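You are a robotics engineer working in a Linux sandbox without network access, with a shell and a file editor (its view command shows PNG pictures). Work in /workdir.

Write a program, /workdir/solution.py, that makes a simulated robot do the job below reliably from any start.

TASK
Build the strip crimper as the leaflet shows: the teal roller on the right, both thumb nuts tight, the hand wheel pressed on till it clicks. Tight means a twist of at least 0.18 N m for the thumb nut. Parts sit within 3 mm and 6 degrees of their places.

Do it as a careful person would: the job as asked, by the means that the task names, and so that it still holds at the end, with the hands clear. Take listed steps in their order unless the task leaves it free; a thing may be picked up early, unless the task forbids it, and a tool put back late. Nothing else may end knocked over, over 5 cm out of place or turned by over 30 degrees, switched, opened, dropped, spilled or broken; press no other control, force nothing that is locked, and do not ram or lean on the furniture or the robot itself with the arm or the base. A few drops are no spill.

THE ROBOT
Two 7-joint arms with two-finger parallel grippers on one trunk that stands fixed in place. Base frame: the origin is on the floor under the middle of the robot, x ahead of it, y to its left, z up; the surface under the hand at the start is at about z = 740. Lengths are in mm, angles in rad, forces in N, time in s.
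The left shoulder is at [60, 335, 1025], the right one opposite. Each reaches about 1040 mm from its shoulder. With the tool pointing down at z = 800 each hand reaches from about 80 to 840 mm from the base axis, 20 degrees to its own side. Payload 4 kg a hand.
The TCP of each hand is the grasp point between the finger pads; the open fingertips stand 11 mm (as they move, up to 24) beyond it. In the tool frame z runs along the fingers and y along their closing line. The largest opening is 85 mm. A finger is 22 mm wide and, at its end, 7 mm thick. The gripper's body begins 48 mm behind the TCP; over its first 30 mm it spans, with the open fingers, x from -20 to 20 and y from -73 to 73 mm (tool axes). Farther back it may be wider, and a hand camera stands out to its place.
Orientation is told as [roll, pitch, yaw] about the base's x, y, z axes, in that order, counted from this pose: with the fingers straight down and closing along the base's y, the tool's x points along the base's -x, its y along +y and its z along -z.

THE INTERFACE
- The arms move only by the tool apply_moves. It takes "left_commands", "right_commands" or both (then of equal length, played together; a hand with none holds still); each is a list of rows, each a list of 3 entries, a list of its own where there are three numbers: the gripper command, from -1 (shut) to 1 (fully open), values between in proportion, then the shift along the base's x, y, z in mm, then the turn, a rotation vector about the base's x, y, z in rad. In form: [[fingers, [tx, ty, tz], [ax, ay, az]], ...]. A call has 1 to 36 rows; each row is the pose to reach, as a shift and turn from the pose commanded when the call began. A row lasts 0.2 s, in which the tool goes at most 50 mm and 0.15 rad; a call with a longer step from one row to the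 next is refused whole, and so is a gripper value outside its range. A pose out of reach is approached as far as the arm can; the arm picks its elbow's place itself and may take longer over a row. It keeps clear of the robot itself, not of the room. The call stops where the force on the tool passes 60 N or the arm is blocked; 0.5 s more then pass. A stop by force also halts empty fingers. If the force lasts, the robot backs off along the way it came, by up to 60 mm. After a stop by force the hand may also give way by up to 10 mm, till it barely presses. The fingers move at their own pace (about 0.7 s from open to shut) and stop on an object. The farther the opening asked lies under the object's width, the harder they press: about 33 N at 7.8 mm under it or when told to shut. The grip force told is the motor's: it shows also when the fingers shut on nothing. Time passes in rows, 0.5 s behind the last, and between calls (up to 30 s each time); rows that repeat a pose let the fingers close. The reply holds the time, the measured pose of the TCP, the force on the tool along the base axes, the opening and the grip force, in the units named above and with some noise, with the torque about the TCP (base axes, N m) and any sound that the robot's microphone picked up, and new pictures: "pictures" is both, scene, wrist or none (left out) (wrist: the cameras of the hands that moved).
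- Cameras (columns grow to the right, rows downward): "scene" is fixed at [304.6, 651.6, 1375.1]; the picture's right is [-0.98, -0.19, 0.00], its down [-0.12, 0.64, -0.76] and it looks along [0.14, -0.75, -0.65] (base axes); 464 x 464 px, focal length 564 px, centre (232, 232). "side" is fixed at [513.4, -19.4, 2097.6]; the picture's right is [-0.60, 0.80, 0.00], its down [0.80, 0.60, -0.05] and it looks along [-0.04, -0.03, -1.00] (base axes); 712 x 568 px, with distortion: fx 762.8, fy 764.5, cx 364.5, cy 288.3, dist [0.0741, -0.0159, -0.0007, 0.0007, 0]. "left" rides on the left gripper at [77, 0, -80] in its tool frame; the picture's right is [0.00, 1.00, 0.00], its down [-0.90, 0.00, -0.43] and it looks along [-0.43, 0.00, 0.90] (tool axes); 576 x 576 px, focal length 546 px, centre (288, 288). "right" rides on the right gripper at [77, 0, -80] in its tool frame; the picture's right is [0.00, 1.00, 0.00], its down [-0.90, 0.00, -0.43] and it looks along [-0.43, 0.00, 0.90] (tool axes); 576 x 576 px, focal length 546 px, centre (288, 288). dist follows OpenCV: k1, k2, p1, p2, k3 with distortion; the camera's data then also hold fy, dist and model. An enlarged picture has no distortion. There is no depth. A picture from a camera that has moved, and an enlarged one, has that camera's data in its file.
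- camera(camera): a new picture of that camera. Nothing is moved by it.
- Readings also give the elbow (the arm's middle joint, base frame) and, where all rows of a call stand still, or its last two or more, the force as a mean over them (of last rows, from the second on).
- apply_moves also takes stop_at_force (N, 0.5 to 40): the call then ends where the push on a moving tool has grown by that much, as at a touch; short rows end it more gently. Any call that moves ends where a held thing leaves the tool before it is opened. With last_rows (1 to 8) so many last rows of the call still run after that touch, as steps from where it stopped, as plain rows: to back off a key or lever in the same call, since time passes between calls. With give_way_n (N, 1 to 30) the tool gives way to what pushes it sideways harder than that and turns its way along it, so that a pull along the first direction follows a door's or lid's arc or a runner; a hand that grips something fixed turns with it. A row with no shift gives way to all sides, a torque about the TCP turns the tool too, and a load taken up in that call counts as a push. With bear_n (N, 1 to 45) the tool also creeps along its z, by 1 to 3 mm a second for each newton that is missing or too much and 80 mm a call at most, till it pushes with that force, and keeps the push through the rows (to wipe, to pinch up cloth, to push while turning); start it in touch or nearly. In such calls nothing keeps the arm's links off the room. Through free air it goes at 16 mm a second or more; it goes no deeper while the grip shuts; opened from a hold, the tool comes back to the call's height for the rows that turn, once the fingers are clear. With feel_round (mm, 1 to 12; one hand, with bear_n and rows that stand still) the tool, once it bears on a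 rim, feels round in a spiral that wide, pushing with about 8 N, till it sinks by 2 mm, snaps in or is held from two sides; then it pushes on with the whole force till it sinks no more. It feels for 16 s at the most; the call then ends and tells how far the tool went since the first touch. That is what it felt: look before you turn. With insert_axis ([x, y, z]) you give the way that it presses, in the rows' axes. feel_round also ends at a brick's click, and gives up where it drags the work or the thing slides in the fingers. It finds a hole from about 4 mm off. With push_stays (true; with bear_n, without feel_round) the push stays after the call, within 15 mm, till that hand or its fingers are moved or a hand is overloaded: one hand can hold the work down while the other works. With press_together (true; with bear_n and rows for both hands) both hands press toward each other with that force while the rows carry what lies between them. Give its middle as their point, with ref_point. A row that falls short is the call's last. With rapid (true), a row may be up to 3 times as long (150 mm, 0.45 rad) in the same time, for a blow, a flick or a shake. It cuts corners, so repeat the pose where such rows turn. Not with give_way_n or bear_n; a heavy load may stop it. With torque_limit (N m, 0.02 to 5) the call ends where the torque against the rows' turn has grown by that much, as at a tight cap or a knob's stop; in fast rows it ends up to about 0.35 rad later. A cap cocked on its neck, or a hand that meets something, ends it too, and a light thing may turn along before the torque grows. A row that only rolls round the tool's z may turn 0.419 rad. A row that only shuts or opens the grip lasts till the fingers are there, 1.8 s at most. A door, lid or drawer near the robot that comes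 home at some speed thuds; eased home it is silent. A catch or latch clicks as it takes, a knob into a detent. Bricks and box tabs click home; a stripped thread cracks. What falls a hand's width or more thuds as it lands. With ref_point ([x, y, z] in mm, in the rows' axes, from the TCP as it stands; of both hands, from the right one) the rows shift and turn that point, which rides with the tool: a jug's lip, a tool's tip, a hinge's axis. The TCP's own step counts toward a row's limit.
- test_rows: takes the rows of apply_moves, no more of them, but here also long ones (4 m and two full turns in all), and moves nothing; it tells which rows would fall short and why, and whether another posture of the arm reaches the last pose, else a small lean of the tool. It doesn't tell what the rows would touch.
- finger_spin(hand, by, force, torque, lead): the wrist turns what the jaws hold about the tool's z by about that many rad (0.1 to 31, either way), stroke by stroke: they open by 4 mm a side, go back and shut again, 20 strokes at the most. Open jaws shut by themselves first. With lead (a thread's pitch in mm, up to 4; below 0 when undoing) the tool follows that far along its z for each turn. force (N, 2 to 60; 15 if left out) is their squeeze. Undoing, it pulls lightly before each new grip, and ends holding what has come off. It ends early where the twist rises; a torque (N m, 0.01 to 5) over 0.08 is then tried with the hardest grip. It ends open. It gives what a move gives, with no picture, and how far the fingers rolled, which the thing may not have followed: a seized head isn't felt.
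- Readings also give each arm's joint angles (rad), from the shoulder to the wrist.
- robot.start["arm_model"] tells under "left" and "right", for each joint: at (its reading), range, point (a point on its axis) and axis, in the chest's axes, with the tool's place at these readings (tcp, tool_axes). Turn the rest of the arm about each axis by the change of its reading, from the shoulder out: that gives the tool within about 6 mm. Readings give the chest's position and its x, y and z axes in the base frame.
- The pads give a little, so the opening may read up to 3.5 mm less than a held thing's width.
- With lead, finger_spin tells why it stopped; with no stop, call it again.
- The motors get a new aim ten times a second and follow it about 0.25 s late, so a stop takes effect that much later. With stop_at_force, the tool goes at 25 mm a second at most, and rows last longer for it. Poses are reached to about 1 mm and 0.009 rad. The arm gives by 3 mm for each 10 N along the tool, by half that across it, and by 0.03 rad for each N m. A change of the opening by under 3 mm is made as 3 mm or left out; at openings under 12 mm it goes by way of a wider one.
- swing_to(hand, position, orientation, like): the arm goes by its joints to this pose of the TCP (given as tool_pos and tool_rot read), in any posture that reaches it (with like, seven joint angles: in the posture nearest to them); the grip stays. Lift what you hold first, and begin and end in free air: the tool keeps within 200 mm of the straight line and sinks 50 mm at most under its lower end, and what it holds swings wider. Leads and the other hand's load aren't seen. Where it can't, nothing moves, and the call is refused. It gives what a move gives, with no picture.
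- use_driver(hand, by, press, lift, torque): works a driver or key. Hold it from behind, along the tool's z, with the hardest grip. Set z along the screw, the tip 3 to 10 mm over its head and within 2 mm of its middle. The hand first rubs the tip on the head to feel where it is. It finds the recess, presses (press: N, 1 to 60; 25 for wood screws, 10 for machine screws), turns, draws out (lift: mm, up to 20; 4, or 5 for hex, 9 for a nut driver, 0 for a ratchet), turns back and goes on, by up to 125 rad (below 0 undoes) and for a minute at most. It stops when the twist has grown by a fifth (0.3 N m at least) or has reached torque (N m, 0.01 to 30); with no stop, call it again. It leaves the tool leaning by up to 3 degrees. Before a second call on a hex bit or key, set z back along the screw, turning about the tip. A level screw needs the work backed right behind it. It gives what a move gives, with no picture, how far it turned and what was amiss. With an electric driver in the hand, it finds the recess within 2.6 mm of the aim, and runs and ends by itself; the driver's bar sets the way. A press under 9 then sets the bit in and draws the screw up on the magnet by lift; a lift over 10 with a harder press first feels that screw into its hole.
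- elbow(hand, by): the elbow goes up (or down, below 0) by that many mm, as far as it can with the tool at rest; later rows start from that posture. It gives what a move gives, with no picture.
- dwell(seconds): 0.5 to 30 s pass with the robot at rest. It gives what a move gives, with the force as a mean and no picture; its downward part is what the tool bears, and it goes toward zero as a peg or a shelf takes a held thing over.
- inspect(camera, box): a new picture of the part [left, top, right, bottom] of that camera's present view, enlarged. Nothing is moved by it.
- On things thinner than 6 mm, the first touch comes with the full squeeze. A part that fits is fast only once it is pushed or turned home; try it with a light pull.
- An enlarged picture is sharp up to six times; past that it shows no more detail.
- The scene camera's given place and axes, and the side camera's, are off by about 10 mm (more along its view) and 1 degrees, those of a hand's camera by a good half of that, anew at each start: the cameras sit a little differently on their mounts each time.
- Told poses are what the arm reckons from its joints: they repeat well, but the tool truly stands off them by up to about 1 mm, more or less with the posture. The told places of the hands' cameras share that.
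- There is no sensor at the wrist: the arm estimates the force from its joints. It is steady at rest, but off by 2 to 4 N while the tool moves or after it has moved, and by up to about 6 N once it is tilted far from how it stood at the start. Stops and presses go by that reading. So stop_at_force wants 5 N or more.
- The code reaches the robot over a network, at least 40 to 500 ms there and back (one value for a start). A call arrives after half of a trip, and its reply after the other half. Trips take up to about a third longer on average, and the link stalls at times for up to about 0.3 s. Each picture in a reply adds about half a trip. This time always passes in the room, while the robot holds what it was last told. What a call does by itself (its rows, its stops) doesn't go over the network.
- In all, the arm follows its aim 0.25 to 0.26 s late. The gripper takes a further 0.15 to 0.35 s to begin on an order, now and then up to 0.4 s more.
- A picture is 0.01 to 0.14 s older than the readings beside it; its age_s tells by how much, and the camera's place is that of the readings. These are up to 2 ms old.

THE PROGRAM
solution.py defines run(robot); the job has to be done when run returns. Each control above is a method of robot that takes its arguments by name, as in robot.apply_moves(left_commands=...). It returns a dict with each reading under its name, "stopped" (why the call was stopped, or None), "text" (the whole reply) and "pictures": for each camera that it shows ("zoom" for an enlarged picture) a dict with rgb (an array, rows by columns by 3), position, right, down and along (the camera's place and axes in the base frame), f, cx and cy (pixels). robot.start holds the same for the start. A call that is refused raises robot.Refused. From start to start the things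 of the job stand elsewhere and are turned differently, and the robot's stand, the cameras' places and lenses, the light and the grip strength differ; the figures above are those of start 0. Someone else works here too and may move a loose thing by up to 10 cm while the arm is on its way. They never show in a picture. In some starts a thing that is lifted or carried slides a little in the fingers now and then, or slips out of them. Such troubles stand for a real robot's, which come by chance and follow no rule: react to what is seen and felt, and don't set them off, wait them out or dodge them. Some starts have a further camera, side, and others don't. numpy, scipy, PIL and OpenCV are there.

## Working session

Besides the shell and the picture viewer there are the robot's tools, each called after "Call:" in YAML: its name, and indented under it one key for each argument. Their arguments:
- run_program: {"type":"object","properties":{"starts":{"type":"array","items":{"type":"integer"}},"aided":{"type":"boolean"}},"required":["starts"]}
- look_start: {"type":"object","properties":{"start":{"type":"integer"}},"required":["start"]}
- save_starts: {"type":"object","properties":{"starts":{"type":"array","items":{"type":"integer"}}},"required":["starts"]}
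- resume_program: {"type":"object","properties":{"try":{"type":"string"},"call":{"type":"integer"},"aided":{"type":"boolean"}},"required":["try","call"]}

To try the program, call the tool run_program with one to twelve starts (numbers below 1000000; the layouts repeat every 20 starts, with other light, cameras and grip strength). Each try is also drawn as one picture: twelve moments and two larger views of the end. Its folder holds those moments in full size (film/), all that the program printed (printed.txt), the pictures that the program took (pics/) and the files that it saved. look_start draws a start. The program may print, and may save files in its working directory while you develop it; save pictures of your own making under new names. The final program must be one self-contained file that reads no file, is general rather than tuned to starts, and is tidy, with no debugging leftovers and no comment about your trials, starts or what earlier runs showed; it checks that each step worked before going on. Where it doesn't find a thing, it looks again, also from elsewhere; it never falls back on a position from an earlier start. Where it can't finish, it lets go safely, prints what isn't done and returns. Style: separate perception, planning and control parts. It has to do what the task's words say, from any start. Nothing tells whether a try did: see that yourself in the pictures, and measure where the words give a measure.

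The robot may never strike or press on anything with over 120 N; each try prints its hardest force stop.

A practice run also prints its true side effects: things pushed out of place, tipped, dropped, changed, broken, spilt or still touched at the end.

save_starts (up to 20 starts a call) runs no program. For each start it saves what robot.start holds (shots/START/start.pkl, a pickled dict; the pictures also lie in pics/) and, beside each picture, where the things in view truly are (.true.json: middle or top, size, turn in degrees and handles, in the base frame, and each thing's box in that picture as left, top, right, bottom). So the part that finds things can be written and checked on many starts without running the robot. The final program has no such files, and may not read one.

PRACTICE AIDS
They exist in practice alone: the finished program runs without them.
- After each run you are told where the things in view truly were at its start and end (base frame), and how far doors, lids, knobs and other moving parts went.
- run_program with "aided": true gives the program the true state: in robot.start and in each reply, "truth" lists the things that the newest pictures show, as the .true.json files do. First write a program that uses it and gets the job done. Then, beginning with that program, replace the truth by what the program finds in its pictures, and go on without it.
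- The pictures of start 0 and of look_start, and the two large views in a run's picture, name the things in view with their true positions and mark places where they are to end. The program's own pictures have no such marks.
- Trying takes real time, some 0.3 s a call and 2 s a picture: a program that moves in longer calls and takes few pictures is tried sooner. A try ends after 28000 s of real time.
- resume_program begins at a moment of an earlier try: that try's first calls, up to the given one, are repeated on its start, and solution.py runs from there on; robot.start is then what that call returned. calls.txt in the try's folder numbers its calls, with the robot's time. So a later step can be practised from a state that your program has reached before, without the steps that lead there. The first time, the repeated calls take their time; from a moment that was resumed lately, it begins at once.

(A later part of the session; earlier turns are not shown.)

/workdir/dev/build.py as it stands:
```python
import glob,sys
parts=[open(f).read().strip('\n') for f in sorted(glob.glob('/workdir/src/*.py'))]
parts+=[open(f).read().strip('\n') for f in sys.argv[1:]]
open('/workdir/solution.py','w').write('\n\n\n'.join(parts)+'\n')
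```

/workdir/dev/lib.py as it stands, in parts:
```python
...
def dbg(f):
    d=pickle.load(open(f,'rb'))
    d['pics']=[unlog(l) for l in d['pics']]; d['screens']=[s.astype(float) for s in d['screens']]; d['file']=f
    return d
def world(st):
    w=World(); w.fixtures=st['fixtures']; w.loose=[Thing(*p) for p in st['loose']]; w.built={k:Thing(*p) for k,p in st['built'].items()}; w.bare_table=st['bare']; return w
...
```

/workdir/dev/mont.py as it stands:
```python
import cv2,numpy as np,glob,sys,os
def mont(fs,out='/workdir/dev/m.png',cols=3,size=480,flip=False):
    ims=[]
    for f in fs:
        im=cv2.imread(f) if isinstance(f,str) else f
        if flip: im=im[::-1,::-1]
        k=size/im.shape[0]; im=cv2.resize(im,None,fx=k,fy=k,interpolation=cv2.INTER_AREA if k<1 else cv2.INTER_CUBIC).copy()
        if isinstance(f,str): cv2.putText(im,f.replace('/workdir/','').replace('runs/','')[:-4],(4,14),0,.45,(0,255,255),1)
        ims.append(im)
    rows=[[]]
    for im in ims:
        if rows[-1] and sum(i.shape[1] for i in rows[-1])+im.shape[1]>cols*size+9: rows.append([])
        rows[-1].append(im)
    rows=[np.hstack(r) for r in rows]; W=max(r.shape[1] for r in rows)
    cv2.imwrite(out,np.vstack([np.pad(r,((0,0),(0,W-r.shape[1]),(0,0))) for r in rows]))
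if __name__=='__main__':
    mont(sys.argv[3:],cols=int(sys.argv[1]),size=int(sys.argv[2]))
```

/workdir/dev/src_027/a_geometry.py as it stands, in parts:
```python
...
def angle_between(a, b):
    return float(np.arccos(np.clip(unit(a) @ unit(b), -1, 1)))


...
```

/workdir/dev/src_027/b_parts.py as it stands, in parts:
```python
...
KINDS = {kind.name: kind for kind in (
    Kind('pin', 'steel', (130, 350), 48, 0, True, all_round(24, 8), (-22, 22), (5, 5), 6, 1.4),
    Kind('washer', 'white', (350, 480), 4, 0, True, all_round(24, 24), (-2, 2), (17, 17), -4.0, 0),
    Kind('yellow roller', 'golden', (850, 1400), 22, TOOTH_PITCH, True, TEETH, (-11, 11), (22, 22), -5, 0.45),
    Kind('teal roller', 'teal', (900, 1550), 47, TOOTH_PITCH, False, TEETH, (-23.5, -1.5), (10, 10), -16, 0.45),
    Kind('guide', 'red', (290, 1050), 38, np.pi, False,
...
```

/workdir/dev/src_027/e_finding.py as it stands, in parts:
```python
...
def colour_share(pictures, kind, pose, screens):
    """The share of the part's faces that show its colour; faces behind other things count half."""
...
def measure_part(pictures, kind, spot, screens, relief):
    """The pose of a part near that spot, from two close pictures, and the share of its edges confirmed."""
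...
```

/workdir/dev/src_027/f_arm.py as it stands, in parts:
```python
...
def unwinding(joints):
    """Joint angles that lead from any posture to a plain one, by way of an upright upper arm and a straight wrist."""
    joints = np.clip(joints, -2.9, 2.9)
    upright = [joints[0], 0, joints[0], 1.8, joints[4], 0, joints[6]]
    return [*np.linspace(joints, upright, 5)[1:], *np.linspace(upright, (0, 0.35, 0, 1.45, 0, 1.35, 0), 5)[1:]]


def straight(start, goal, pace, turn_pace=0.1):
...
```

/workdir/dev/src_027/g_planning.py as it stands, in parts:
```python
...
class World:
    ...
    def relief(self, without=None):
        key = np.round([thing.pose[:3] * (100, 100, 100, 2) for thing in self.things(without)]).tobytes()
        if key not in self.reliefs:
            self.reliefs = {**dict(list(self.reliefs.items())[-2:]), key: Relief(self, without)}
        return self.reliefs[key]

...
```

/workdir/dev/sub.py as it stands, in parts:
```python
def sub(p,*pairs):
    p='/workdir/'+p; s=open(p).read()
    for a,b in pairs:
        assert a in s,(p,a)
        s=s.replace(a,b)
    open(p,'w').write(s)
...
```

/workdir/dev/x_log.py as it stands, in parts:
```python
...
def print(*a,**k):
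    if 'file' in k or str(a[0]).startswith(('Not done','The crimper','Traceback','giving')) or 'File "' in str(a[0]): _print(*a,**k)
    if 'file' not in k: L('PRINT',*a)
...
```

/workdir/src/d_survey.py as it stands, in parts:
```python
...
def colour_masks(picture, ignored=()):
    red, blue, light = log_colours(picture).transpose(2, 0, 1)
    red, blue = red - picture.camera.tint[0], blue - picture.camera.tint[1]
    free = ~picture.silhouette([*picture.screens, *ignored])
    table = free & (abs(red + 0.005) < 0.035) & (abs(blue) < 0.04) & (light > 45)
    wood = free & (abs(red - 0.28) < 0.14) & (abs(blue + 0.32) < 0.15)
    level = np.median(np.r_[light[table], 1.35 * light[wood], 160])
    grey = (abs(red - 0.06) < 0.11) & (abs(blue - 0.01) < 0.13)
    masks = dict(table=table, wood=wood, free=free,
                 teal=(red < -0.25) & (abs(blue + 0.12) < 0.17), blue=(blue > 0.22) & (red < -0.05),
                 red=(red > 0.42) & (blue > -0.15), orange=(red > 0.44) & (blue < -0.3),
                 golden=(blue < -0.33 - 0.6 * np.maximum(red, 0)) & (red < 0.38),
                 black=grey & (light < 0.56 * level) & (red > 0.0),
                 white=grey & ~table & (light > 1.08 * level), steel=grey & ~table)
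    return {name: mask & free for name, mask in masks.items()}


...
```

```bash
cd /workdir; cat > dev/ed.py <<'E'
from sub import *
sub('f_arm','''    joints = np.clip(joints, -2.9, 2.9)
    upright = [joints[0], 0, joints[0], 1.8, joints[4], 0, joints[6]]
    return [*np.linspace(joints, upright, 5)[1:], *np.linspace(upright, (0, 0.35, 0, 1.45, 0, 1.35, 0), 5)[1:]]
''','''    joints = np.clip(joints, -2.9, 2.9)
    stages = np.array([joints, (joints[0], 0, joints[0], 1.8, joints[4], 0, joints[6]), (0, 0.35, 0, 1.45, 0, 1.35, 0)])
    return np.vstack([np.linspace(start, end, int(np.linalg.norm(end - start) / 0.3) + 2)[1:]
                      for start, end in zip(stages, stages[1:])])
''')
E
cat dev/sub.py; cd dev; python ed.py; cd ..; grep -E "sightings|part |fixtures|mount|refined|confirm|built|PRINT" runs/033_start5053/log.txt | head -70 | cut -c1-200
```

```text
def sub(p,*pairs):
    p='/workdir/'+p; s=open(p).read()
    for a,b in pairs:
        assert a in s,(p,a)
        s=s.replace(a,b)
    open(p,'w').write(s)
def between(p,a,b,new):
    p='/workdir/'+p; s=open(p).read()
    i=s.index(a); j=s.index(b,i) if b else len(s)
    open(p,'w').write(s[:i]+new+s[j:])
[5 9s] mount 0.74 59.2 [-0.5  0.5  6.1 -0.3  0.   0.3]
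[10 20s] mount 0.64 45.2 [-0.5  0.4  6.2 -0.3  0.   0.3]
[15 30s] mount 0.74 67.2 [-0.6  0.5  6.1 -0.3  0.1  0.3]
[30 62s] mount 0.92 59.2 [ 1.8 -4.9 -4.2  0.5 -0.1 -0.4]
[35 72s] mount 0.87 45.2 [ 1.8 -4.6 -4.3  0.5 -0.1 -0.1]
[40 83s] mount 0.82 67.2 [ 1.7 -4.8 -4.3  0.4 -0.  -0.3]
[75 132s] fixtures [('leaflet', [674.0, -78.0], -98), ('roller board', [502.0, 175.0], -92), ('frame board', [503.0, -331.0], -90), ('base', [485.0, -46.0], -101)]
[85 163s] refined True mount [-1.1  0.2  5.5 -0.4  0.5  0.2] told [-0.2  0.1  0.1  0.  -0.  -0. ]
[85 163s] fixtures [('leaflet', [673.0, -76.0], -99), ('roller board', [501.0, 175.0], -92), ('frame board', [501.0, -329.0], -90), ('base', [482.0, -45.0], -101)]
[104 201s] refined True mount [ 2.  -4.5 -4.1  0.6 -0.2 -0.2] told [-0.1 -0.1  0.   0.   0.  -0.1]
[104 201s] fixtures [('leaflet', [674.0, -76.0], -99), ('roller board', [502.0, 174.0], -92), ('frame board', [501.0, -329.0], -90), ('base', [482.0, -45.0], -101)]
[104 201s] sightings teal roller [(0.39, 522, 115)]
[108 209s] d004 part teal roller 0.85 [523.8 117.3 771.8] tilt 0.1 ERR [0.8 0.3 0.8] truetilt 0
[108 209s] sightings plate [(0.45, 569, -329), (0.26, 556, -365)]
[113 219s] d005 part plate 0.89 [ 565.6 -328.8  762.7] tilt 0.1 ERR [0.6 1.2 0.7] truetilt 0
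[113 219s] sightings guide [(0.27, 357, 154)]
[119 231s] d006 part guide 0.72 [356.  154.  745.7] tilt 88.1 ERR [-0.   0.  -0.3] truetilt 90
[119 231s] sightings wheel [(0.81, 456, -387)]
[126 244s] d007 part wheel 0.88 [ 455.6 -386.9  759.1] tilt 0.5 ERR [0.6 1.1 0.1] truetilt 0
[126 244s] sightings yellow roller [(0.37, 431, -323), (0.27, 460, 351), (0.11, 380, -282)]
[130 250s] d008 part yellow roller 0.09 [ 437.8 -313.8  778. ] tilt 37.0 ERR [ -23.2 -670.8   27. ] truetilt 0
[136 263s] d009 part yellow roller 0.84 [462.  356.6 750.8] tilt 0.2 ERR [ 1.  -0.4 -0.2] truetilt 0
[136 263s] sightings nut [(0.54, 380, -282), (0.52, 431, -324)]
[142 274s] d010 part nut 0.74 [ 382.9 -282.   749.3] tilt 39.3 ERR [ 0.9  1.  -0.7] truetilt 40
[146 281s] d011 part nut 0.81 [ 430.8 -322.4  755. ] tilt 0.6 ERR [0.8 1.6 1. ] truetilt 0
[146 281s] sightings washer [(0.35, 569, 100), (0.26, 436, -325), (0.18, 570, 137)]
[152 291s] d012 part washer 0.00 [568.7  99.6 762. ] tilt 0.0 ERR [-0.3 -0.4  4. ] truetilt 0
[158 304s] d013 part washer 0.00 [ 435.8 -325.1  764. ] tilt 0.0 ERR [-133.2 -425.1    6. ] truetilt 0
[164 316s] d014 part washer 0.00 [570.2 137.1 762. ] tilt 0.0 ERR [ 0.2 -0.9  4. ] truetilt 0
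[164 316s] sightings spacer [(0.78, 689, -366), (0.56, 498, -315), (0.15, 439, 20), (0.13, 514, -54), (0.13, 490, -128), (0.08, 420, -76)]
[174 337s] d015 part spacer 0.70 [ 684.5 -364.   753.5] tilt 0.1 ERR [0.5 1.  0.5] truetilt 0
[178 343s] d016 part spacer 0.75 [ 495.8 -313.8  761.8] tilt 0.1 ERR [0.8 1.2 0.8] truetilt 0
[178 343s] sightings pin [(0.47, 470, -102), (0.46, 180, 256), (0.31, 492, 9), (0.22, 687, -295), (0.17, 568, 99), (0.14, 297, -218)]
[187 360s] d017 part pin 0.00 [574.3 231.5 772. ] tilt 0.0 ERR [0.3 0.5 0. ] truetilt 0
[191 368s] d018 part pin 0.28 [564.1 165.9 782.6] tilt 64.2 ERR [ -7.9 -20.1  10.6] truetilt 0
[196 379s] d019 part pin 0.15 [ 469.  -110.3  782.9] tilt 22.8 ERR [-103.  -296.3   10.9] truetilt 0
[203 392s] d020 part pin 0.00 [180.2 256.  764. ] tilt 0.0 ERR [-393.8   25.    -8. ] truetilt 0
[208 401s] d021 part pin 0.09 [489.5 -16.2 780. ] tilt 39.3 ERR [ -82.5 -202.2    8. ] truetilt 0
[217 423s] d022 part pin 0.24 [ 664.4 -283.3  790.9] tilt 22.2 ERR [  92.4 -469.3   18.9] truetilt 0
[217 423s] PRINT left axle pin: no pin was found
[256 480s] fixtures [('leaflet', [674.0, -76.0], -99), ('roller board', [502.0, 174.0], -92), ('frame board', [501.0, -329.0], -90), ('base', [482.0, -45.0], -101)]
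[256 480s] sightings guide [(0.09, 436, 227)]
[261 490s] d024 part guide 0.70 [434.  226.4 767.7] tilt 0.4 ERR [ 1.  -0.6  0.7] truetilt 0
[261 490s] sightings washer [(0.35, 570, 138), (0.35, 568, 100), (0.2, 434, -320), (0.09, 296, -182)]
[265 495s] d025 part washer 0.00 [569.6 137.6 762. ] tilt 0.0 ERR [-0.4 -0.4  4. ] truetilt 0
[269 502s] d026 part washer 0.00 [568.4  99.8 762. ] tilt 0.0 ERR [-0.6 -0.2  4. ] truetilt 0
[277 517s] d027 part washer 0.00 [ 433.8 -320.4  761.2] tilt 0.0 ERR [-135.2 -420.4    3.2] truetilt 0
[282 525s] d028 part washer 0.18 [ 287.7 -181.1  781.1] tilt 73.6 ERR [-281.3 -281.1   23.1] truetilt 0
[282 525s] sightings pin [(0.34, 469, -102), (0.33, 164, 45), (0.32, 179, -9), (0.26, 550, 236), (0.22, 568, 137), (0.21, 557, 200)]
[289 539s] d029 part pin 0.37 [571.8 192.9 773.2] tilt 16.6 ERR [-0.2  6.9  1.2] truetilt 0
[293 546s] d030 part pin 0.00 [574.3 231.7 772. ] tilt 0.0 ERR [0.3 0.7 0. ] truetilt 0
[298 557s] d031 part pin 0.00 [163.9  44.8 746. ] tilt 0.0 ERR [-408.1 -141.2  -26. ] truetilt 0
[302 564s] d032 part pin 0.22 [195.3 -17.1 768.3] tilt 79.2 ERR [-376.7 -203.1   -3.7] truetilt 0
[306 574s] d033 part pin 0.00 [550.4 236.  772. ] tilt 0.0 ERR [-23.6   5.    0. ] truetilt 0
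[310 582s] d034 part pin 0.00 [568.  136.7 764. ] tilt 0.0 ERR [ -4.  -49.3  -8. ] truetilt 0
[310 582s] PRINT left axle pin: no pin was found
[341 626s] fixtures [('leaflet', [674.0, -77.0], -99), ('roller board', [502.0, 174.0], -92), ('frame board', [501.0, -329.0], -90), ('base', [482.0, -45.0], -101)]
[341 626s] sightings guide []
[347 638s] d036 part guide 0.79 [356.2 154.1 745.6] tilt 88.1 ERR [ 0.2  0.1 -0.4] truetilt 90
[347 638s] sightings washer [(0.25, 436, -326), (0.21, 568, 99), (0.14, 292, -222), (0.14, 294, -245)]
[354 652s] d037 part washer 0.10 [ 270.9 -211.   780. ] tilt 73.3 ERR [-298.1 -311.    22. ] truetilt 0
[359 661s] d038 part washer 0.00 [ 293.5 -244.6  744. ] tilt 0.0 ERR [-275.5 -344.6  -14. ] truetilt 0
[363 667s] d039 part washer 0.00 [ 436.  -326.2  764. ] tilt 0.0 ERR [-133.  -426.2    6. ] truetilt 0
[370 680s] d040 part washer 0.00 [568.4  99.1 762. ] tilt 0.0 ERR [-0.6 -0.9  4. ] truetilt 0
[370 680s] sightings pin [(0.58, 179, 254), (0.57, 469, -103), (0.54, 179, 209), (0.42, 491, 9), (0.35, 408, -125), (0.27, 649, -298)]
[376 691s] d041 part pin 0.24 [208.7 191.4 793.8] tilt 1.4 ERR [-363.3    5.4   21.8] truetilt 0
[382 704s] d042 part pin 0.00 [ 408.1 -125.1  764. ] tilt 0.0 ERR [-163.9 -311.1   -8. ] truetilt 0
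[386 714s] d043 part pin 0.00 [ 649.2 -297.6  764. ] tilt 0.0 ERR [  77.2 -483.6   -8. ] truetilt 0
[394 730s] d044 part pin 0.00 [178.8 253.8 764. ] tilt 0.0 ERR [-395.2   22.8   -8. ] truetilt 0
[400 743s] d045 part pin 0.17 [ 470.  -110.7  781.2] tilt 23.5 ERR [-102.  -296.7    9.2] truetilt 0Traceback (most recent call last):
  File "/workdir/dev/ed.py", line 2, in <module>
    sub('f_arm','''    joints = np.clip(joints, -2.9, 2.9)
    ~~~^^^^^^^^^^^^^^^^^^^^^^^^^^^^^^^^^^^^^^^^^^^^^^^^^^^
        upright = [joints[0], 0, joints[0], 1.8, joints[4], 0, joints[6]]
        ^^^^^^^^^^^^^^^^^^^^^^^^^^^^^^^^^^^^^^^^^^^^^^^^^^^^^^^^^^^^^^^^^
    ...<4 lines>...
                          for start, end in zip(stages, stages[1:])])
                          ^^^^^^^^^^^^^^^^^^^^^^^^^^^^^^^^^^^^^^^^^^^
    ''')
    ^^^^
  File "/workdir/dev/sub.py", line 2, in sub
    p='/workdir/'+p; s=open(p).read()
                       ~~~~^^^
FileNotFoundError: [Errno 2] No such file or directory: '/workdir/f_arm'
```

```bash
cd /workdir/dev; cat > t54.py <<'E'
from lib import *
d=dbg(sorted(glob.glob('../runs/033_start5053/s0*.pkl'))[0])
ims=[p.rgb[:,:,::-1] for p in d['pics']]
rows=[np.hstack([cv2.resize(i,(384,384),interpolation=cv2.INTER_AREA) for i in ims[k:k+4]]) for k in (0,4,8)]
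cv2.imwrite('m.png',np.vstack(rows))
E
python t54.py
```

```text
(no output)
```

View /workdir/dev/m.png

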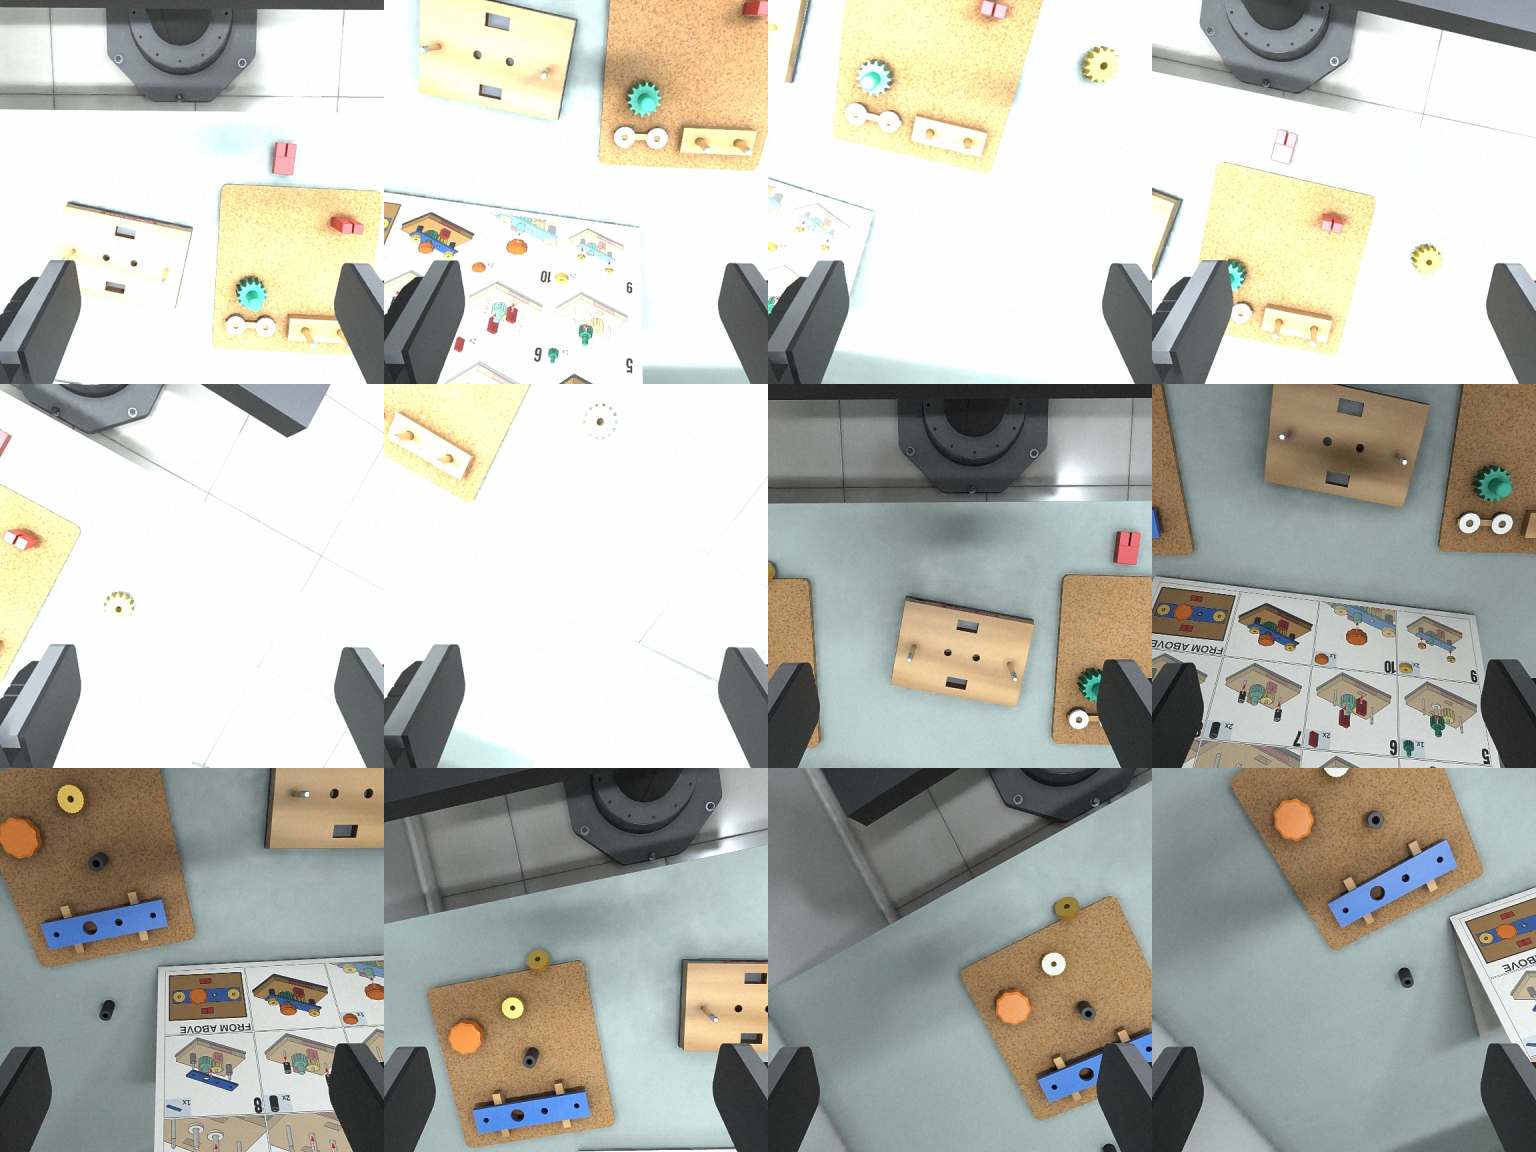

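```bash
cd /workdir; cat > dev/ed.py <<'E'
from sub import *
sub('src/f_arm.py',('''    joints = np.clip(joints, -2.9, 2.9)
    upright = [joints[0], 0, joints[0], 1.8, joints[4], 0, joints[6]]
    return [*np.linspace(joints, upright, 5)[1:], *np.linspace(upright, (0, 0.35, 0, 1.45, 0, 1.35, 0), 5)[1:]]
''','''    joints = np.clip(joints, -2.9, 2.9)
    stages = np.array([joints, (joints[0], 0, joints[0], 1.8, joints[4], 0, joints[6]), (0, 0.35, 0, 1.45, 0, 1.35, 0)])
    return np.vstack([np.linspace(start, end, int(np.linalg.norm(end - start) / 0.3) + 2)[1:]
                      for start, end in zip(stages, stages[1:])])
'''))
E
cd dev; python ed.py; cd ..; R=runs/033_start5053; python dev/mont.py 2 380 $R/d012*.jpg $R/d017*.jpg $R/d018*.jpg $R/d029*.jpg $(ls $R/*confirm_pin*.jpg | head -2) $(ls $R/*base*.jpg | head -2); grep -E "confirm|held|built|base|pick|take|feel" $R/log.txt | grep -v fixtures | head -40 | cut -c1-200; cat src/c_fitting.py | sed -n 1,120p
```

```text
[902 1644s] pick left pin [562. 191. 762.] cost 60.4 open 61 yaw,tilt (3.1, array([ 0.02,  0.38, -0.  ]))
[912 1666s] d108 confirm pin 0.32 [ -7.   -5.8   4.  -40.6   1.8  74.1] ERR [-17.2  -0.8  -6.5] truetilt 0
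[987 1792s] pick left pin [572. 193. 774.] cost 0.5 open 21 yaw,tilt (1.61, array([ 0.29,  0.01, -0.  ]))
[991 1809s] d118 confirm pin 0.50 [-0.8 -0.3  0.  -0.   0.   3.8] ERR [-0.7  6.5  1.6] truetilt 0
[993 1812s] d119 confirm pin 0.53 [-0.  -0.3 -0.  -0.   0.   1.2] ERR [-0.8  6.3  1.6] truetilt 0
[995 1818s] take True 8.0 8
[997 1822s] d120 held pin 0.62 [ 5.4  0.2 31.3] d [ 5.9  0.2 -0.1  0.1 17.  -0.1] ERR [-0.   0.4 -0.5] truetilt 0 SLID
[1000 1827s] d121 held pin 0.60 [ 5.4  0.2 31.2] d [ 0.   0.  -0.   0.  -0.2 -0. ] ERR [-0.2  0.  -0.5] truetilt 1 
[1001 1827s] d122 base 0.79 [481.8 -45.5 764.1] d [-0.6 -0.5 -0.6  0.1 -0.1 -0.1]
[1002 1832s] feel True off home [ 0.6  0.  22.4 -0.1 -0.1  0.2]
[1004 1833s] d123 held pin 0.80 [ 5.5  0.2 31.2] d [ 0.  -0.  -0.   0.1 -0.  -0.1] ERR [-0.5  0.3 -0.4] truetilt 0 
[1005 1833s] d124 base 0.80 [481.8 -45.5 764. ] d [ 0.  -0.  -0.1  0.1 -0.  -0.1]
[1007 1842s] feel False off home [ 0.3 -0.   0.1  0.   0.1 -0.1]
[1011 1848s] d125 built pin 0.61 d [ 0.3  0.2  0.1 -0.1  0.2 -1.7] ERR [-0.4  0.6  0.1] truetilt 0
[1079 1962s] pick right pin [ 667. -282.  792.] cost 34.6 open 21 yaw,tilt (0.01, array([-0.17, -0.26,  0.  ]))
[1088 1987s] d134 confirm pin 0.21 [ 0.7  6.9 -0.   0.  -0.  -0.6] ERR [ 181.9 -245.9   19.5] truetilt 0
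# =============================================================================
# Perception: pictures and edge fitting
# =============================================================================

def told_pose(data):
    """The camera's pose as the robot tells it with a picture."""
    axes = np.array([data['right'], data['down'], data['along']]).T
    return frame(data['position'], Rotation.from_matrix(axes).as_matrix())


class Camera:
    """A hand's camera: its mount as told and as measured, and the table's colour in its pictures."""

    def __init__(self, told_mount):
        self.told_mount = self.mount = told_mount
        self.tint = None


class Picture:
    """A hand camera's picture. Its pose follows later refinements of the camera's mount."""

    def __init__(self, data, camera):
        self.camera = camera
        self.tool = told_pose(data) @ inverse(camera.told_mount)
        self.rgb = np.asarray(data['rgb'])
        self.focal, self.centre = float(data['f']), np.array([data['cx'], data['cy']]) - 0.5
        self.screens = []
        self.blurs, self.edge_maps = {}, {}

    @property
    def pose(self):
        return self.tool @ self.camera.mount

    @property
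    def eye(self):
        return self.pose[:3, 3]

    @cached_property
    def masks(self):
        return colour_masks(self)

    @cached_property
    def glint(self):
        """How much each pixel outshines what lies a pin's width to either side, from 0 to 1."""
        scale = self.scale(self.on_level(np.array(self.rgb.shape[1::-1]) / 2, TABLE))
        pale = np.log(cv2.GaussianBlur(self.rgb.min(2).astype(np.float32), (0, 0), 0.8) + 10)
        rise = cv2.morphologyEx(pale, cv2.MORPH_TOPHAT, np.ones((2 * int(4.5 * scale) + 1,) * 2, np.uint8))
        rise = cv2.GaussianBlur(rise * self.masks['steel'], (0, 0), 0.7 * scale)
        return rise / (rise + 0.3)

    def project(self, points):
        local = carry(inverse(self.pose), points)
        return self.centre + self.focal * local[..., :2] / np.maximum(local[..., 2:], 1.0)

    def ray(self, pixels):
        flat = (np.asarray(pixels, float) - self.centre) / self.focal
        return np.concatenate([flat, np.ones_like(flat[..., :1])], -1) @ self.pose[:3, :3].T

    def on_level(self, pixels, z):
        ray = self.ray(pixels)
        return self.eye + ray * (z - self.eye[2]) / np.minimum(ray[..., 2:], -1e-3)

    def scale(self, point):
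        """Pixels per mm at that point."""
        return self.focal / max(carry(inverse(self.pose), point)[2], 1.0)

    def contains(self, pixels, margin=2):
        return ((pixels > margin) & (pixels < np.array(self.rgb.shape[1::-1]) - 1 - margin)).all(-1)

    def shows(self, point):
        return bool(self.contains(self.project(point), 15)
                    and not any(hidden(point[None], self.eye, triangles)[0] for triangles in self.screens))

    def silhouette(self, solids):
        """The pixels on or just beside any of these sets of triangles."""
        covered = np.zeros(self.rgb.shape[:2], np.uint8)
        for triangles in solids:
            for corners in self.project(triangles):
                cv2.fillConvexPoly(covered, corners.round().astype(np.int32), 1)
        return cv2.dilate(covered, np.ones((5, 5), np.uint8)) > 0

    def blurred_lab(self, blur):
        """The picture's Lab colours, with the contrast among the darkest ones raised."""
        lab = cv2.cvtColor(self.rgb.astype(np.float32) / 255, cv2.COLOR_RGB2Lab)
        lab[..., 0] -= 30 * np.exp(-lab[..., 0] / 8)
        return cv2.GaussianBlur(lab, (0, 0), blur)

    def sample(self, pixels, blur):
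        blur = round(2 ** (round(2 * np.log2(blur)) / 2), 2)
        if blur not in self.blurs:
            self.blurs[blur] = self.blurred_lab(blur)
        grid = pixels.reshape(len(pixels), -1, 2).astype(np.float32)
        colours = cv2.remap(self.blurs[blur], grid, None, cv2.INTER_LINEAR, borderMode=cv2.BORDER_REPLICATE)
        return colours.reshape(pixels.shape[:-1] + (3,))

    def edge_map(self, shrink):
        """How clear an edge runs across each of eight directions, in the picture shrunk that many times."""
        if shrink not in self.edge_maps:
            small = self.blurred_lab(0.8 * shrink)[::shrink, ::shrink]
            by_column, by_row = (cv2.Sobel(small, -1, *order, scale=0.4) for order in ((1, 0), (0, 1)))
            slopes = np.array([np.linalg.norm(right * by_column + down * by_row, axis=2)
                               for right, down in np.float32(circle(1, sides=16)[:8])])
            clear = np.maximum(slopes - 1.2 * np.roll(slopes, 4, 0) - 1.0, 0)
            self.edge_maps[shrink] = clear / (clear + 8.0)
        return self.edge_maps[shrink]

    def outline(self, shape, pose, screens=()):
        """The shape's edge points that this picture shows: indices, pixels and directions along the edges."""
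        index = shape.visible_edges(pose, self.eye, [*self.screens, *screens])
        points = carry(pose, shape.points[index])
        pixels = self.project(points)
        along = self.project(points + 0.1 * shape.tangents[index] @ pose[:3, :3].T) - pixels
        usable = self.contains(pixels) & (np.linalg.norm(along, axis=1) > 0.02 * self.scale(pose[:3, 3]))
        return index[usable], pixels[usable], unit(along[usable])


class EdgeMatch:
    """A shape's visible edge points, each paired with the best picture edge within `reach` mm."""

    STEPS = 8
```

View /workdir/dev/m.png

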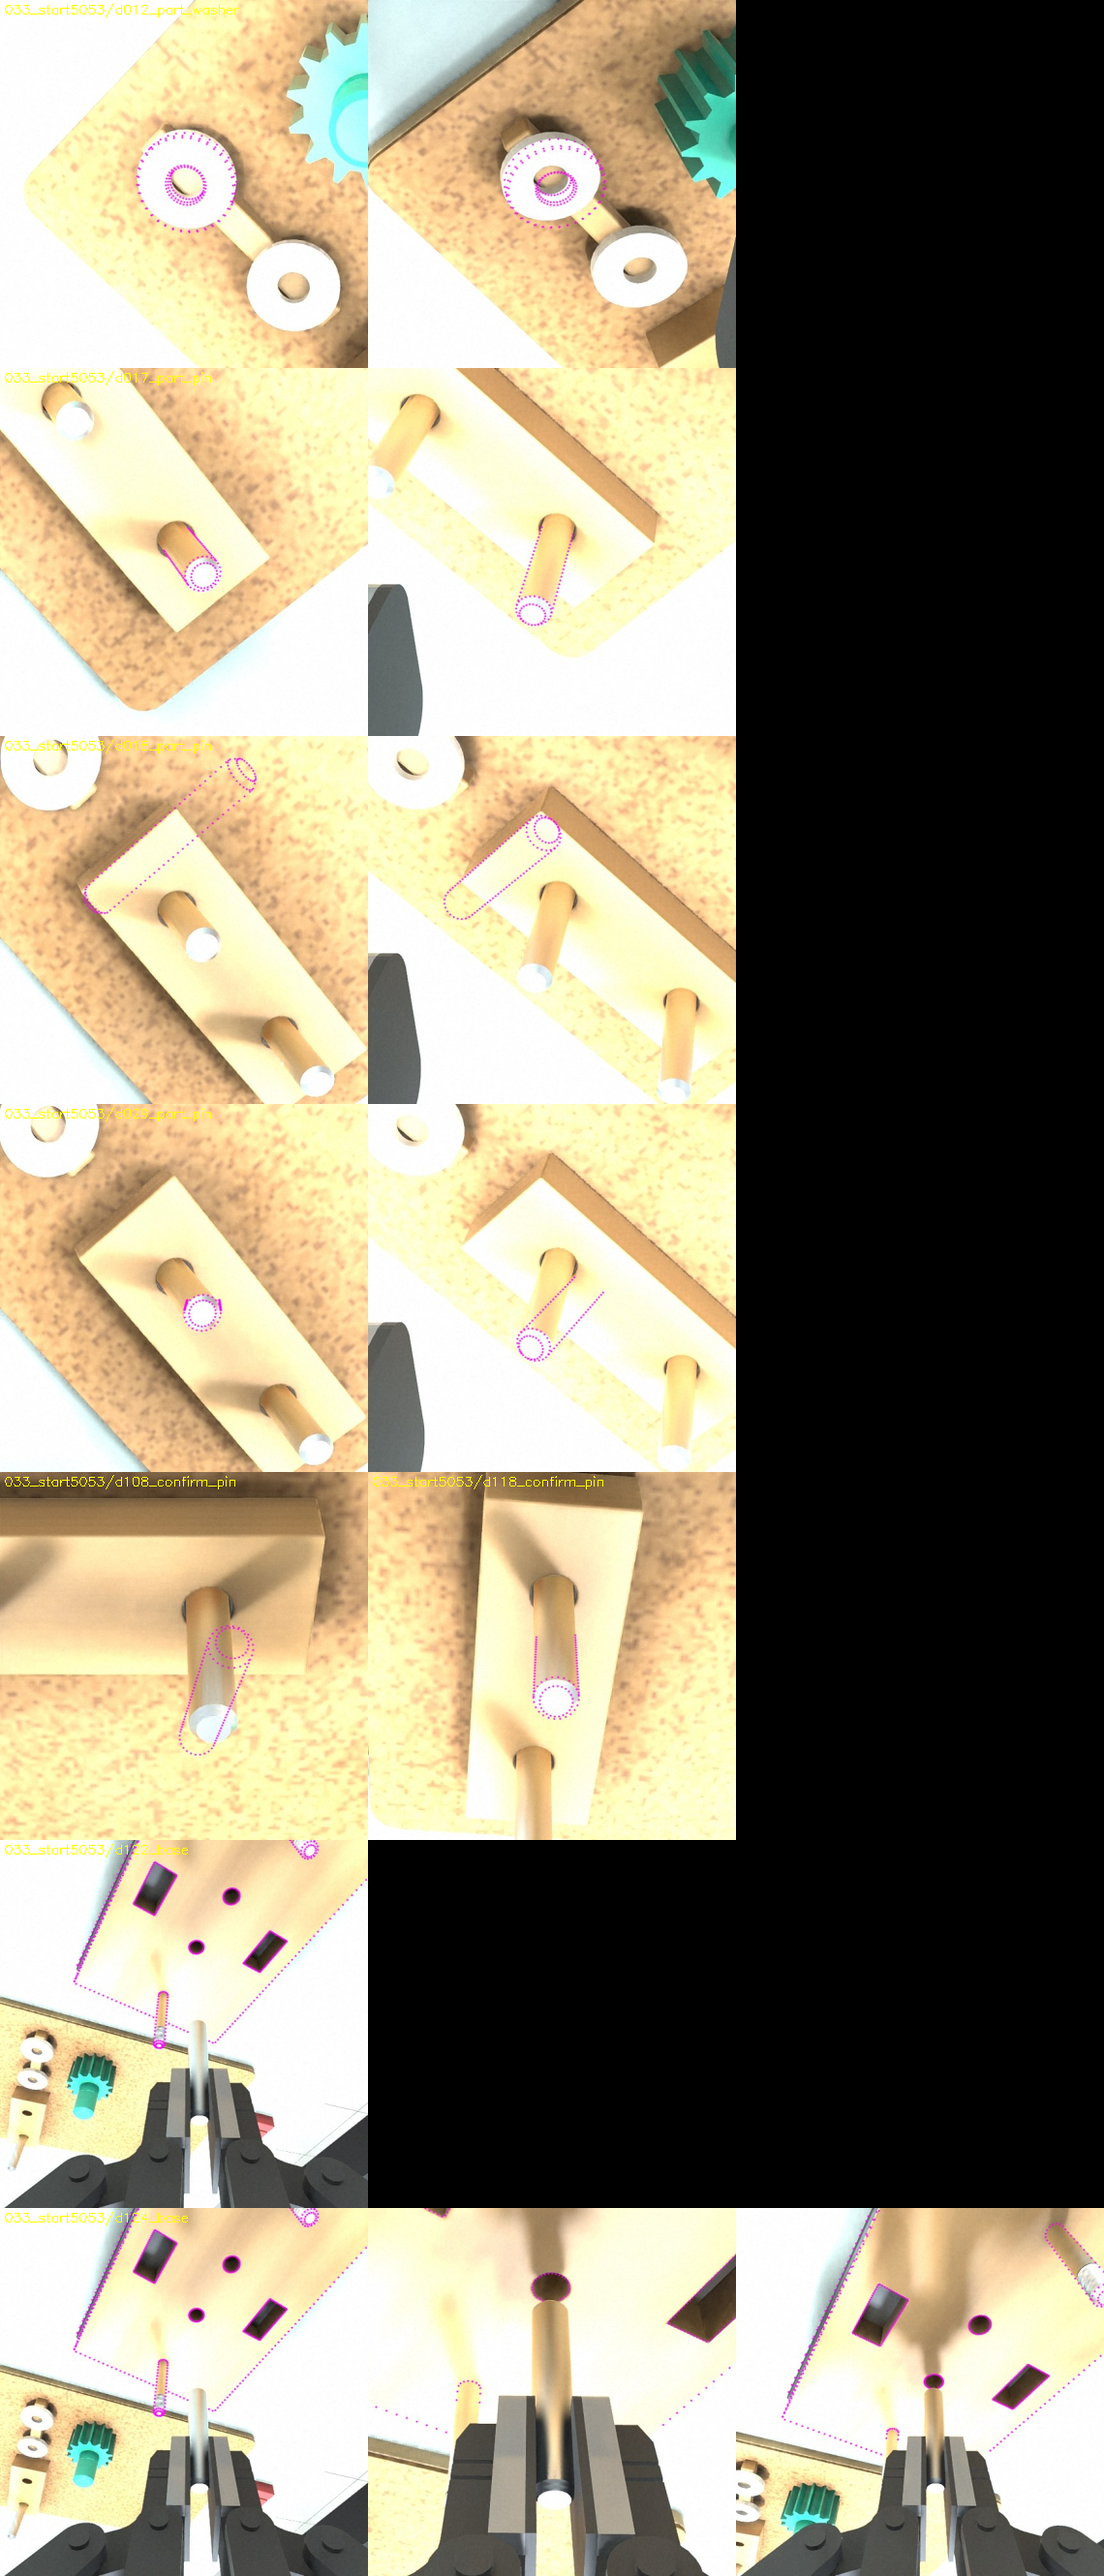

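```bash
cd /workdir/dev; cat t33.py; cat > ed.py <<'E'
from sub import *
sub('src/d_survey.py',('''    grey = (abs(red - 0.06) < 0.11) & (abs(blue - 0.01) < 0.13)
''','''    grey = (abs(red - 0.06) < 0.11) & (abs(blue - 0.01) < 0.13)
    burnt_out = picture.rgb.min(2) > 245
'''),('''white=grey & ~table & (light > 1.08 * level), steel=grey & ~table)''','''white=grey & ~table & (light > 1.08 * level) | burnt_out, steel=grey & ~table | burnt_out)'''))
E
cat > t55.py <<'E'
from lib import *
R=sys.argv[1]
ss=sorted(glob.glob(R+'/s0*.pkl')+glob.glob(R+'/s1*.pkl'))
d=dbg(ss[2]); w=world(d); w.loose=[]
for f in sorted(glob.glob(R+'/d*_part_*.pkl'))[:int(sys.argv[2])]:
    d=dbg(f); k=KINDS[d['kind']]
    if k.name not in('pin','washer'): continue
    sh,p=measure_part(d['pics'],k,d['start'],d['screens'],w.relief())
    print(f[-22:],'%.2f'%sh,p[:3,3].round(1),round(np.degrees(angle_between(p[:3,2],Z))),'col %.2f'%colour_share(d['pics'],k,p,d['screens']))
E
python ed.py; python t55.py ../runs/033_start5053 40
```

```text
from lib import *
import time
from multiprocessing import Pool
def one(f):
    d=dbg(f); k=KINDS[d['kind']]; w=world(d['world']); t=d['truth']; c=np.array(t['centre'],float)
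    w.loose=[p for p in w.loose if np.linalg.norm(p.place-c)>4]
    t0=time.process_time(); share,pose=measure_part(d['pics'],k,d['start'],w.screens(d['start'],15),w.relief()); dt=time.process_time()-t0
    tilt=np.degrees(angle_between(pose[:3,2],Z)); tt=t.get('tilt') or 0
    if k.reversible: tilt,tt=min(tilt,180-tilt),min(tt,180-tt)
    e=pose[:3,3]-c; e-=(0,0,0)
    ok=np.linalg.norm(e)<4 and abs(tilt-tt)<8
    return f,k.name,share,e,tilt,tt,ok,dt,pose,c
if __name__=='__main__':
    F=sorted(glob.glob('/workdir/runs/022_*/d*_data_%s*.pkl'%(sys.argv[1] if len(sys.argv)>1 else '')))
    with Pool(2) as p: R=p.map(one,F)
    pickle.dump(R,open('r33.pkl','wb')); ims=[]
    for f,n,s,e,a,b,ok,dt,pose,c in R:
        if not ok or s<0.5: print(f[18:30],n,'%.2f'%s,e.round(1),'tilt %.0f/%.0f'%(a,b),'z %.0f'%c[2],'OK' if ok else 'BAD','%.0fs'%dt)
        if not ok or s<SURE:
            d=dbg(f); im=np.hstack([cv2.resize(draw(p,[(KINDS[n].shape,pose)]),(250,250),interpolation=cv2.INTER_AREA) for p in d['pics']]); cv2.putText(im,f[18:30],(3,14),0,.5,(0,255,255)); ims.append(im)
    print(len(R),'good',sum(r[6] and r[2]>SURE for r in R),'time %.1f'%np.mean([r[7] for r in R]))
    if ims:
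        ims=ims[:18]; ims+=[0*ims[0]]*(-len(ims)%3); cv2.imwrite('m.png',np.vstack([np.hstack(ims[i:i+3]) for i in range(0,len(ims),3)]))
3/d012_part_washer.pkl 0.55 [569.   99.1 759.1] 1 col 0.87
3/d013_part_washer.pkl 0.00 [ 435.8 -325.1  764. ] 0 col 0.00
3/d014_part_washer.pkl 0.57 [570.6 137.2 758.7] 1 col 0.87
5053/d017_part_pin.pkl 0.64 [574.4 231.5 771.9] 0 col 0.20
5053/d018_part_pin.pkl 0.70 [572.6 186.7 772.3] 0 col 0.18
5053/d019_part_pin.pkl 0.16 [ 469.3 -110.2  783.1] 22 col 0.13
5053/d020_part_pin.pkl 0.24 [207.9 237.1 793.1] 19 col 0.97
5053/d021_part_pin.pkl 0.14 [484.3  11.8 796.8] 2 col 0.78
5053/d022_part_pin.pkl 0.26 [ 664.7 -283.3  791.4] 22 col 0.99
3/d025_part_washer.pkl 0.59 [570.6 137.2 758.6] 1 col 0.89
3/d026_part_washer.pkl 0.50 [569.   99.6 757.7] 3 col 0.89
3/d027_part_washer.pkl 0.00 [ 433.8 -320.4  761.2] 0 col 0.00
3/d028_part_washer.pkl 0.00 [ 295.5 -182.4  751. ] 0 col 0.00
5053/d029_part_pin.pkl 0.64 [572.5 186.7 772.2] 0 col 0.21
5053/d030_part_pin.pkl 0.76 [574.1 231.4 772.7] 0 col 0.17
5053/d031_part_pin.pkl 0.00 [163.9  44.8 746. ] 0 col 0.28
5053/d032_part_pin.pkl 0.10 [199.   -6.8 775.3] 12 col 0.80
5053/d033_part_pin.pkl 0.33 [562.8 225.1 764.7] 72 col 0.79
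5053/d034_part_pin.pkl 0.26 [570.  119.1 755.8] 87 col 0.45
3/d037_part_washer.pkl 0.00 [ 291.8 -221.7  744. ] 0 col 0.00
3/d038_part_washer.pkl 0.00 [ 293.5 -244.6  744. ] 0 col 0.00
3/d039_part_washer.pkl 0.00 [ 436.  -326.2  764. ] 0 col 0.00
3/d040_part_washer.pkl 0.56 [568.8  99.2 759. ] 1 col 0.88
5053/d041_part_pin.pkl 0.14 [199.6 208.4 770.6] 41 col 0.89
5053/d042_part_pin.pkl 0.04 [ 424.3 -111.3  765.8] 39 col 0.14
5053/d043_part_pin.pkl 0.00 [ 649.2 -297.6  764. ] 0 col 0.08
5053/d044_part_pin.pkl 0.20 [203.  229.8 790.9] 0 col 0.98
5053/d045_part_pin.pkl 0.15 [ 479.2 -106.9  782.5] 24 col 0.16
```

```bash
cd /workdir/dev; python t33.py 2>&1 | tail -8; python t37.py 2>&1 | tail -5; cd ..; python dev/build.py dev/x_log.py; awk 'length>120' src/*.py
```

```text
start27/d022 pin 0.46 [1.7 1.5 0. ] tilt 90/90 z 744 OK 2s
81 good 81 time 1.3
start31/t081 spacer 1 [5. 2. 2.] 7 90 0.86
start31/t081 pin stale [475.  75. 768.] 0.026395516291604647
start31/t081 washer 2 [-11.   0.  14.] 6 0 0.22
start31/t081 spacer stale [488.  44. 781.] 0.04806481418436965
141 first 114 none 0 mean list 4.755725190839694
```

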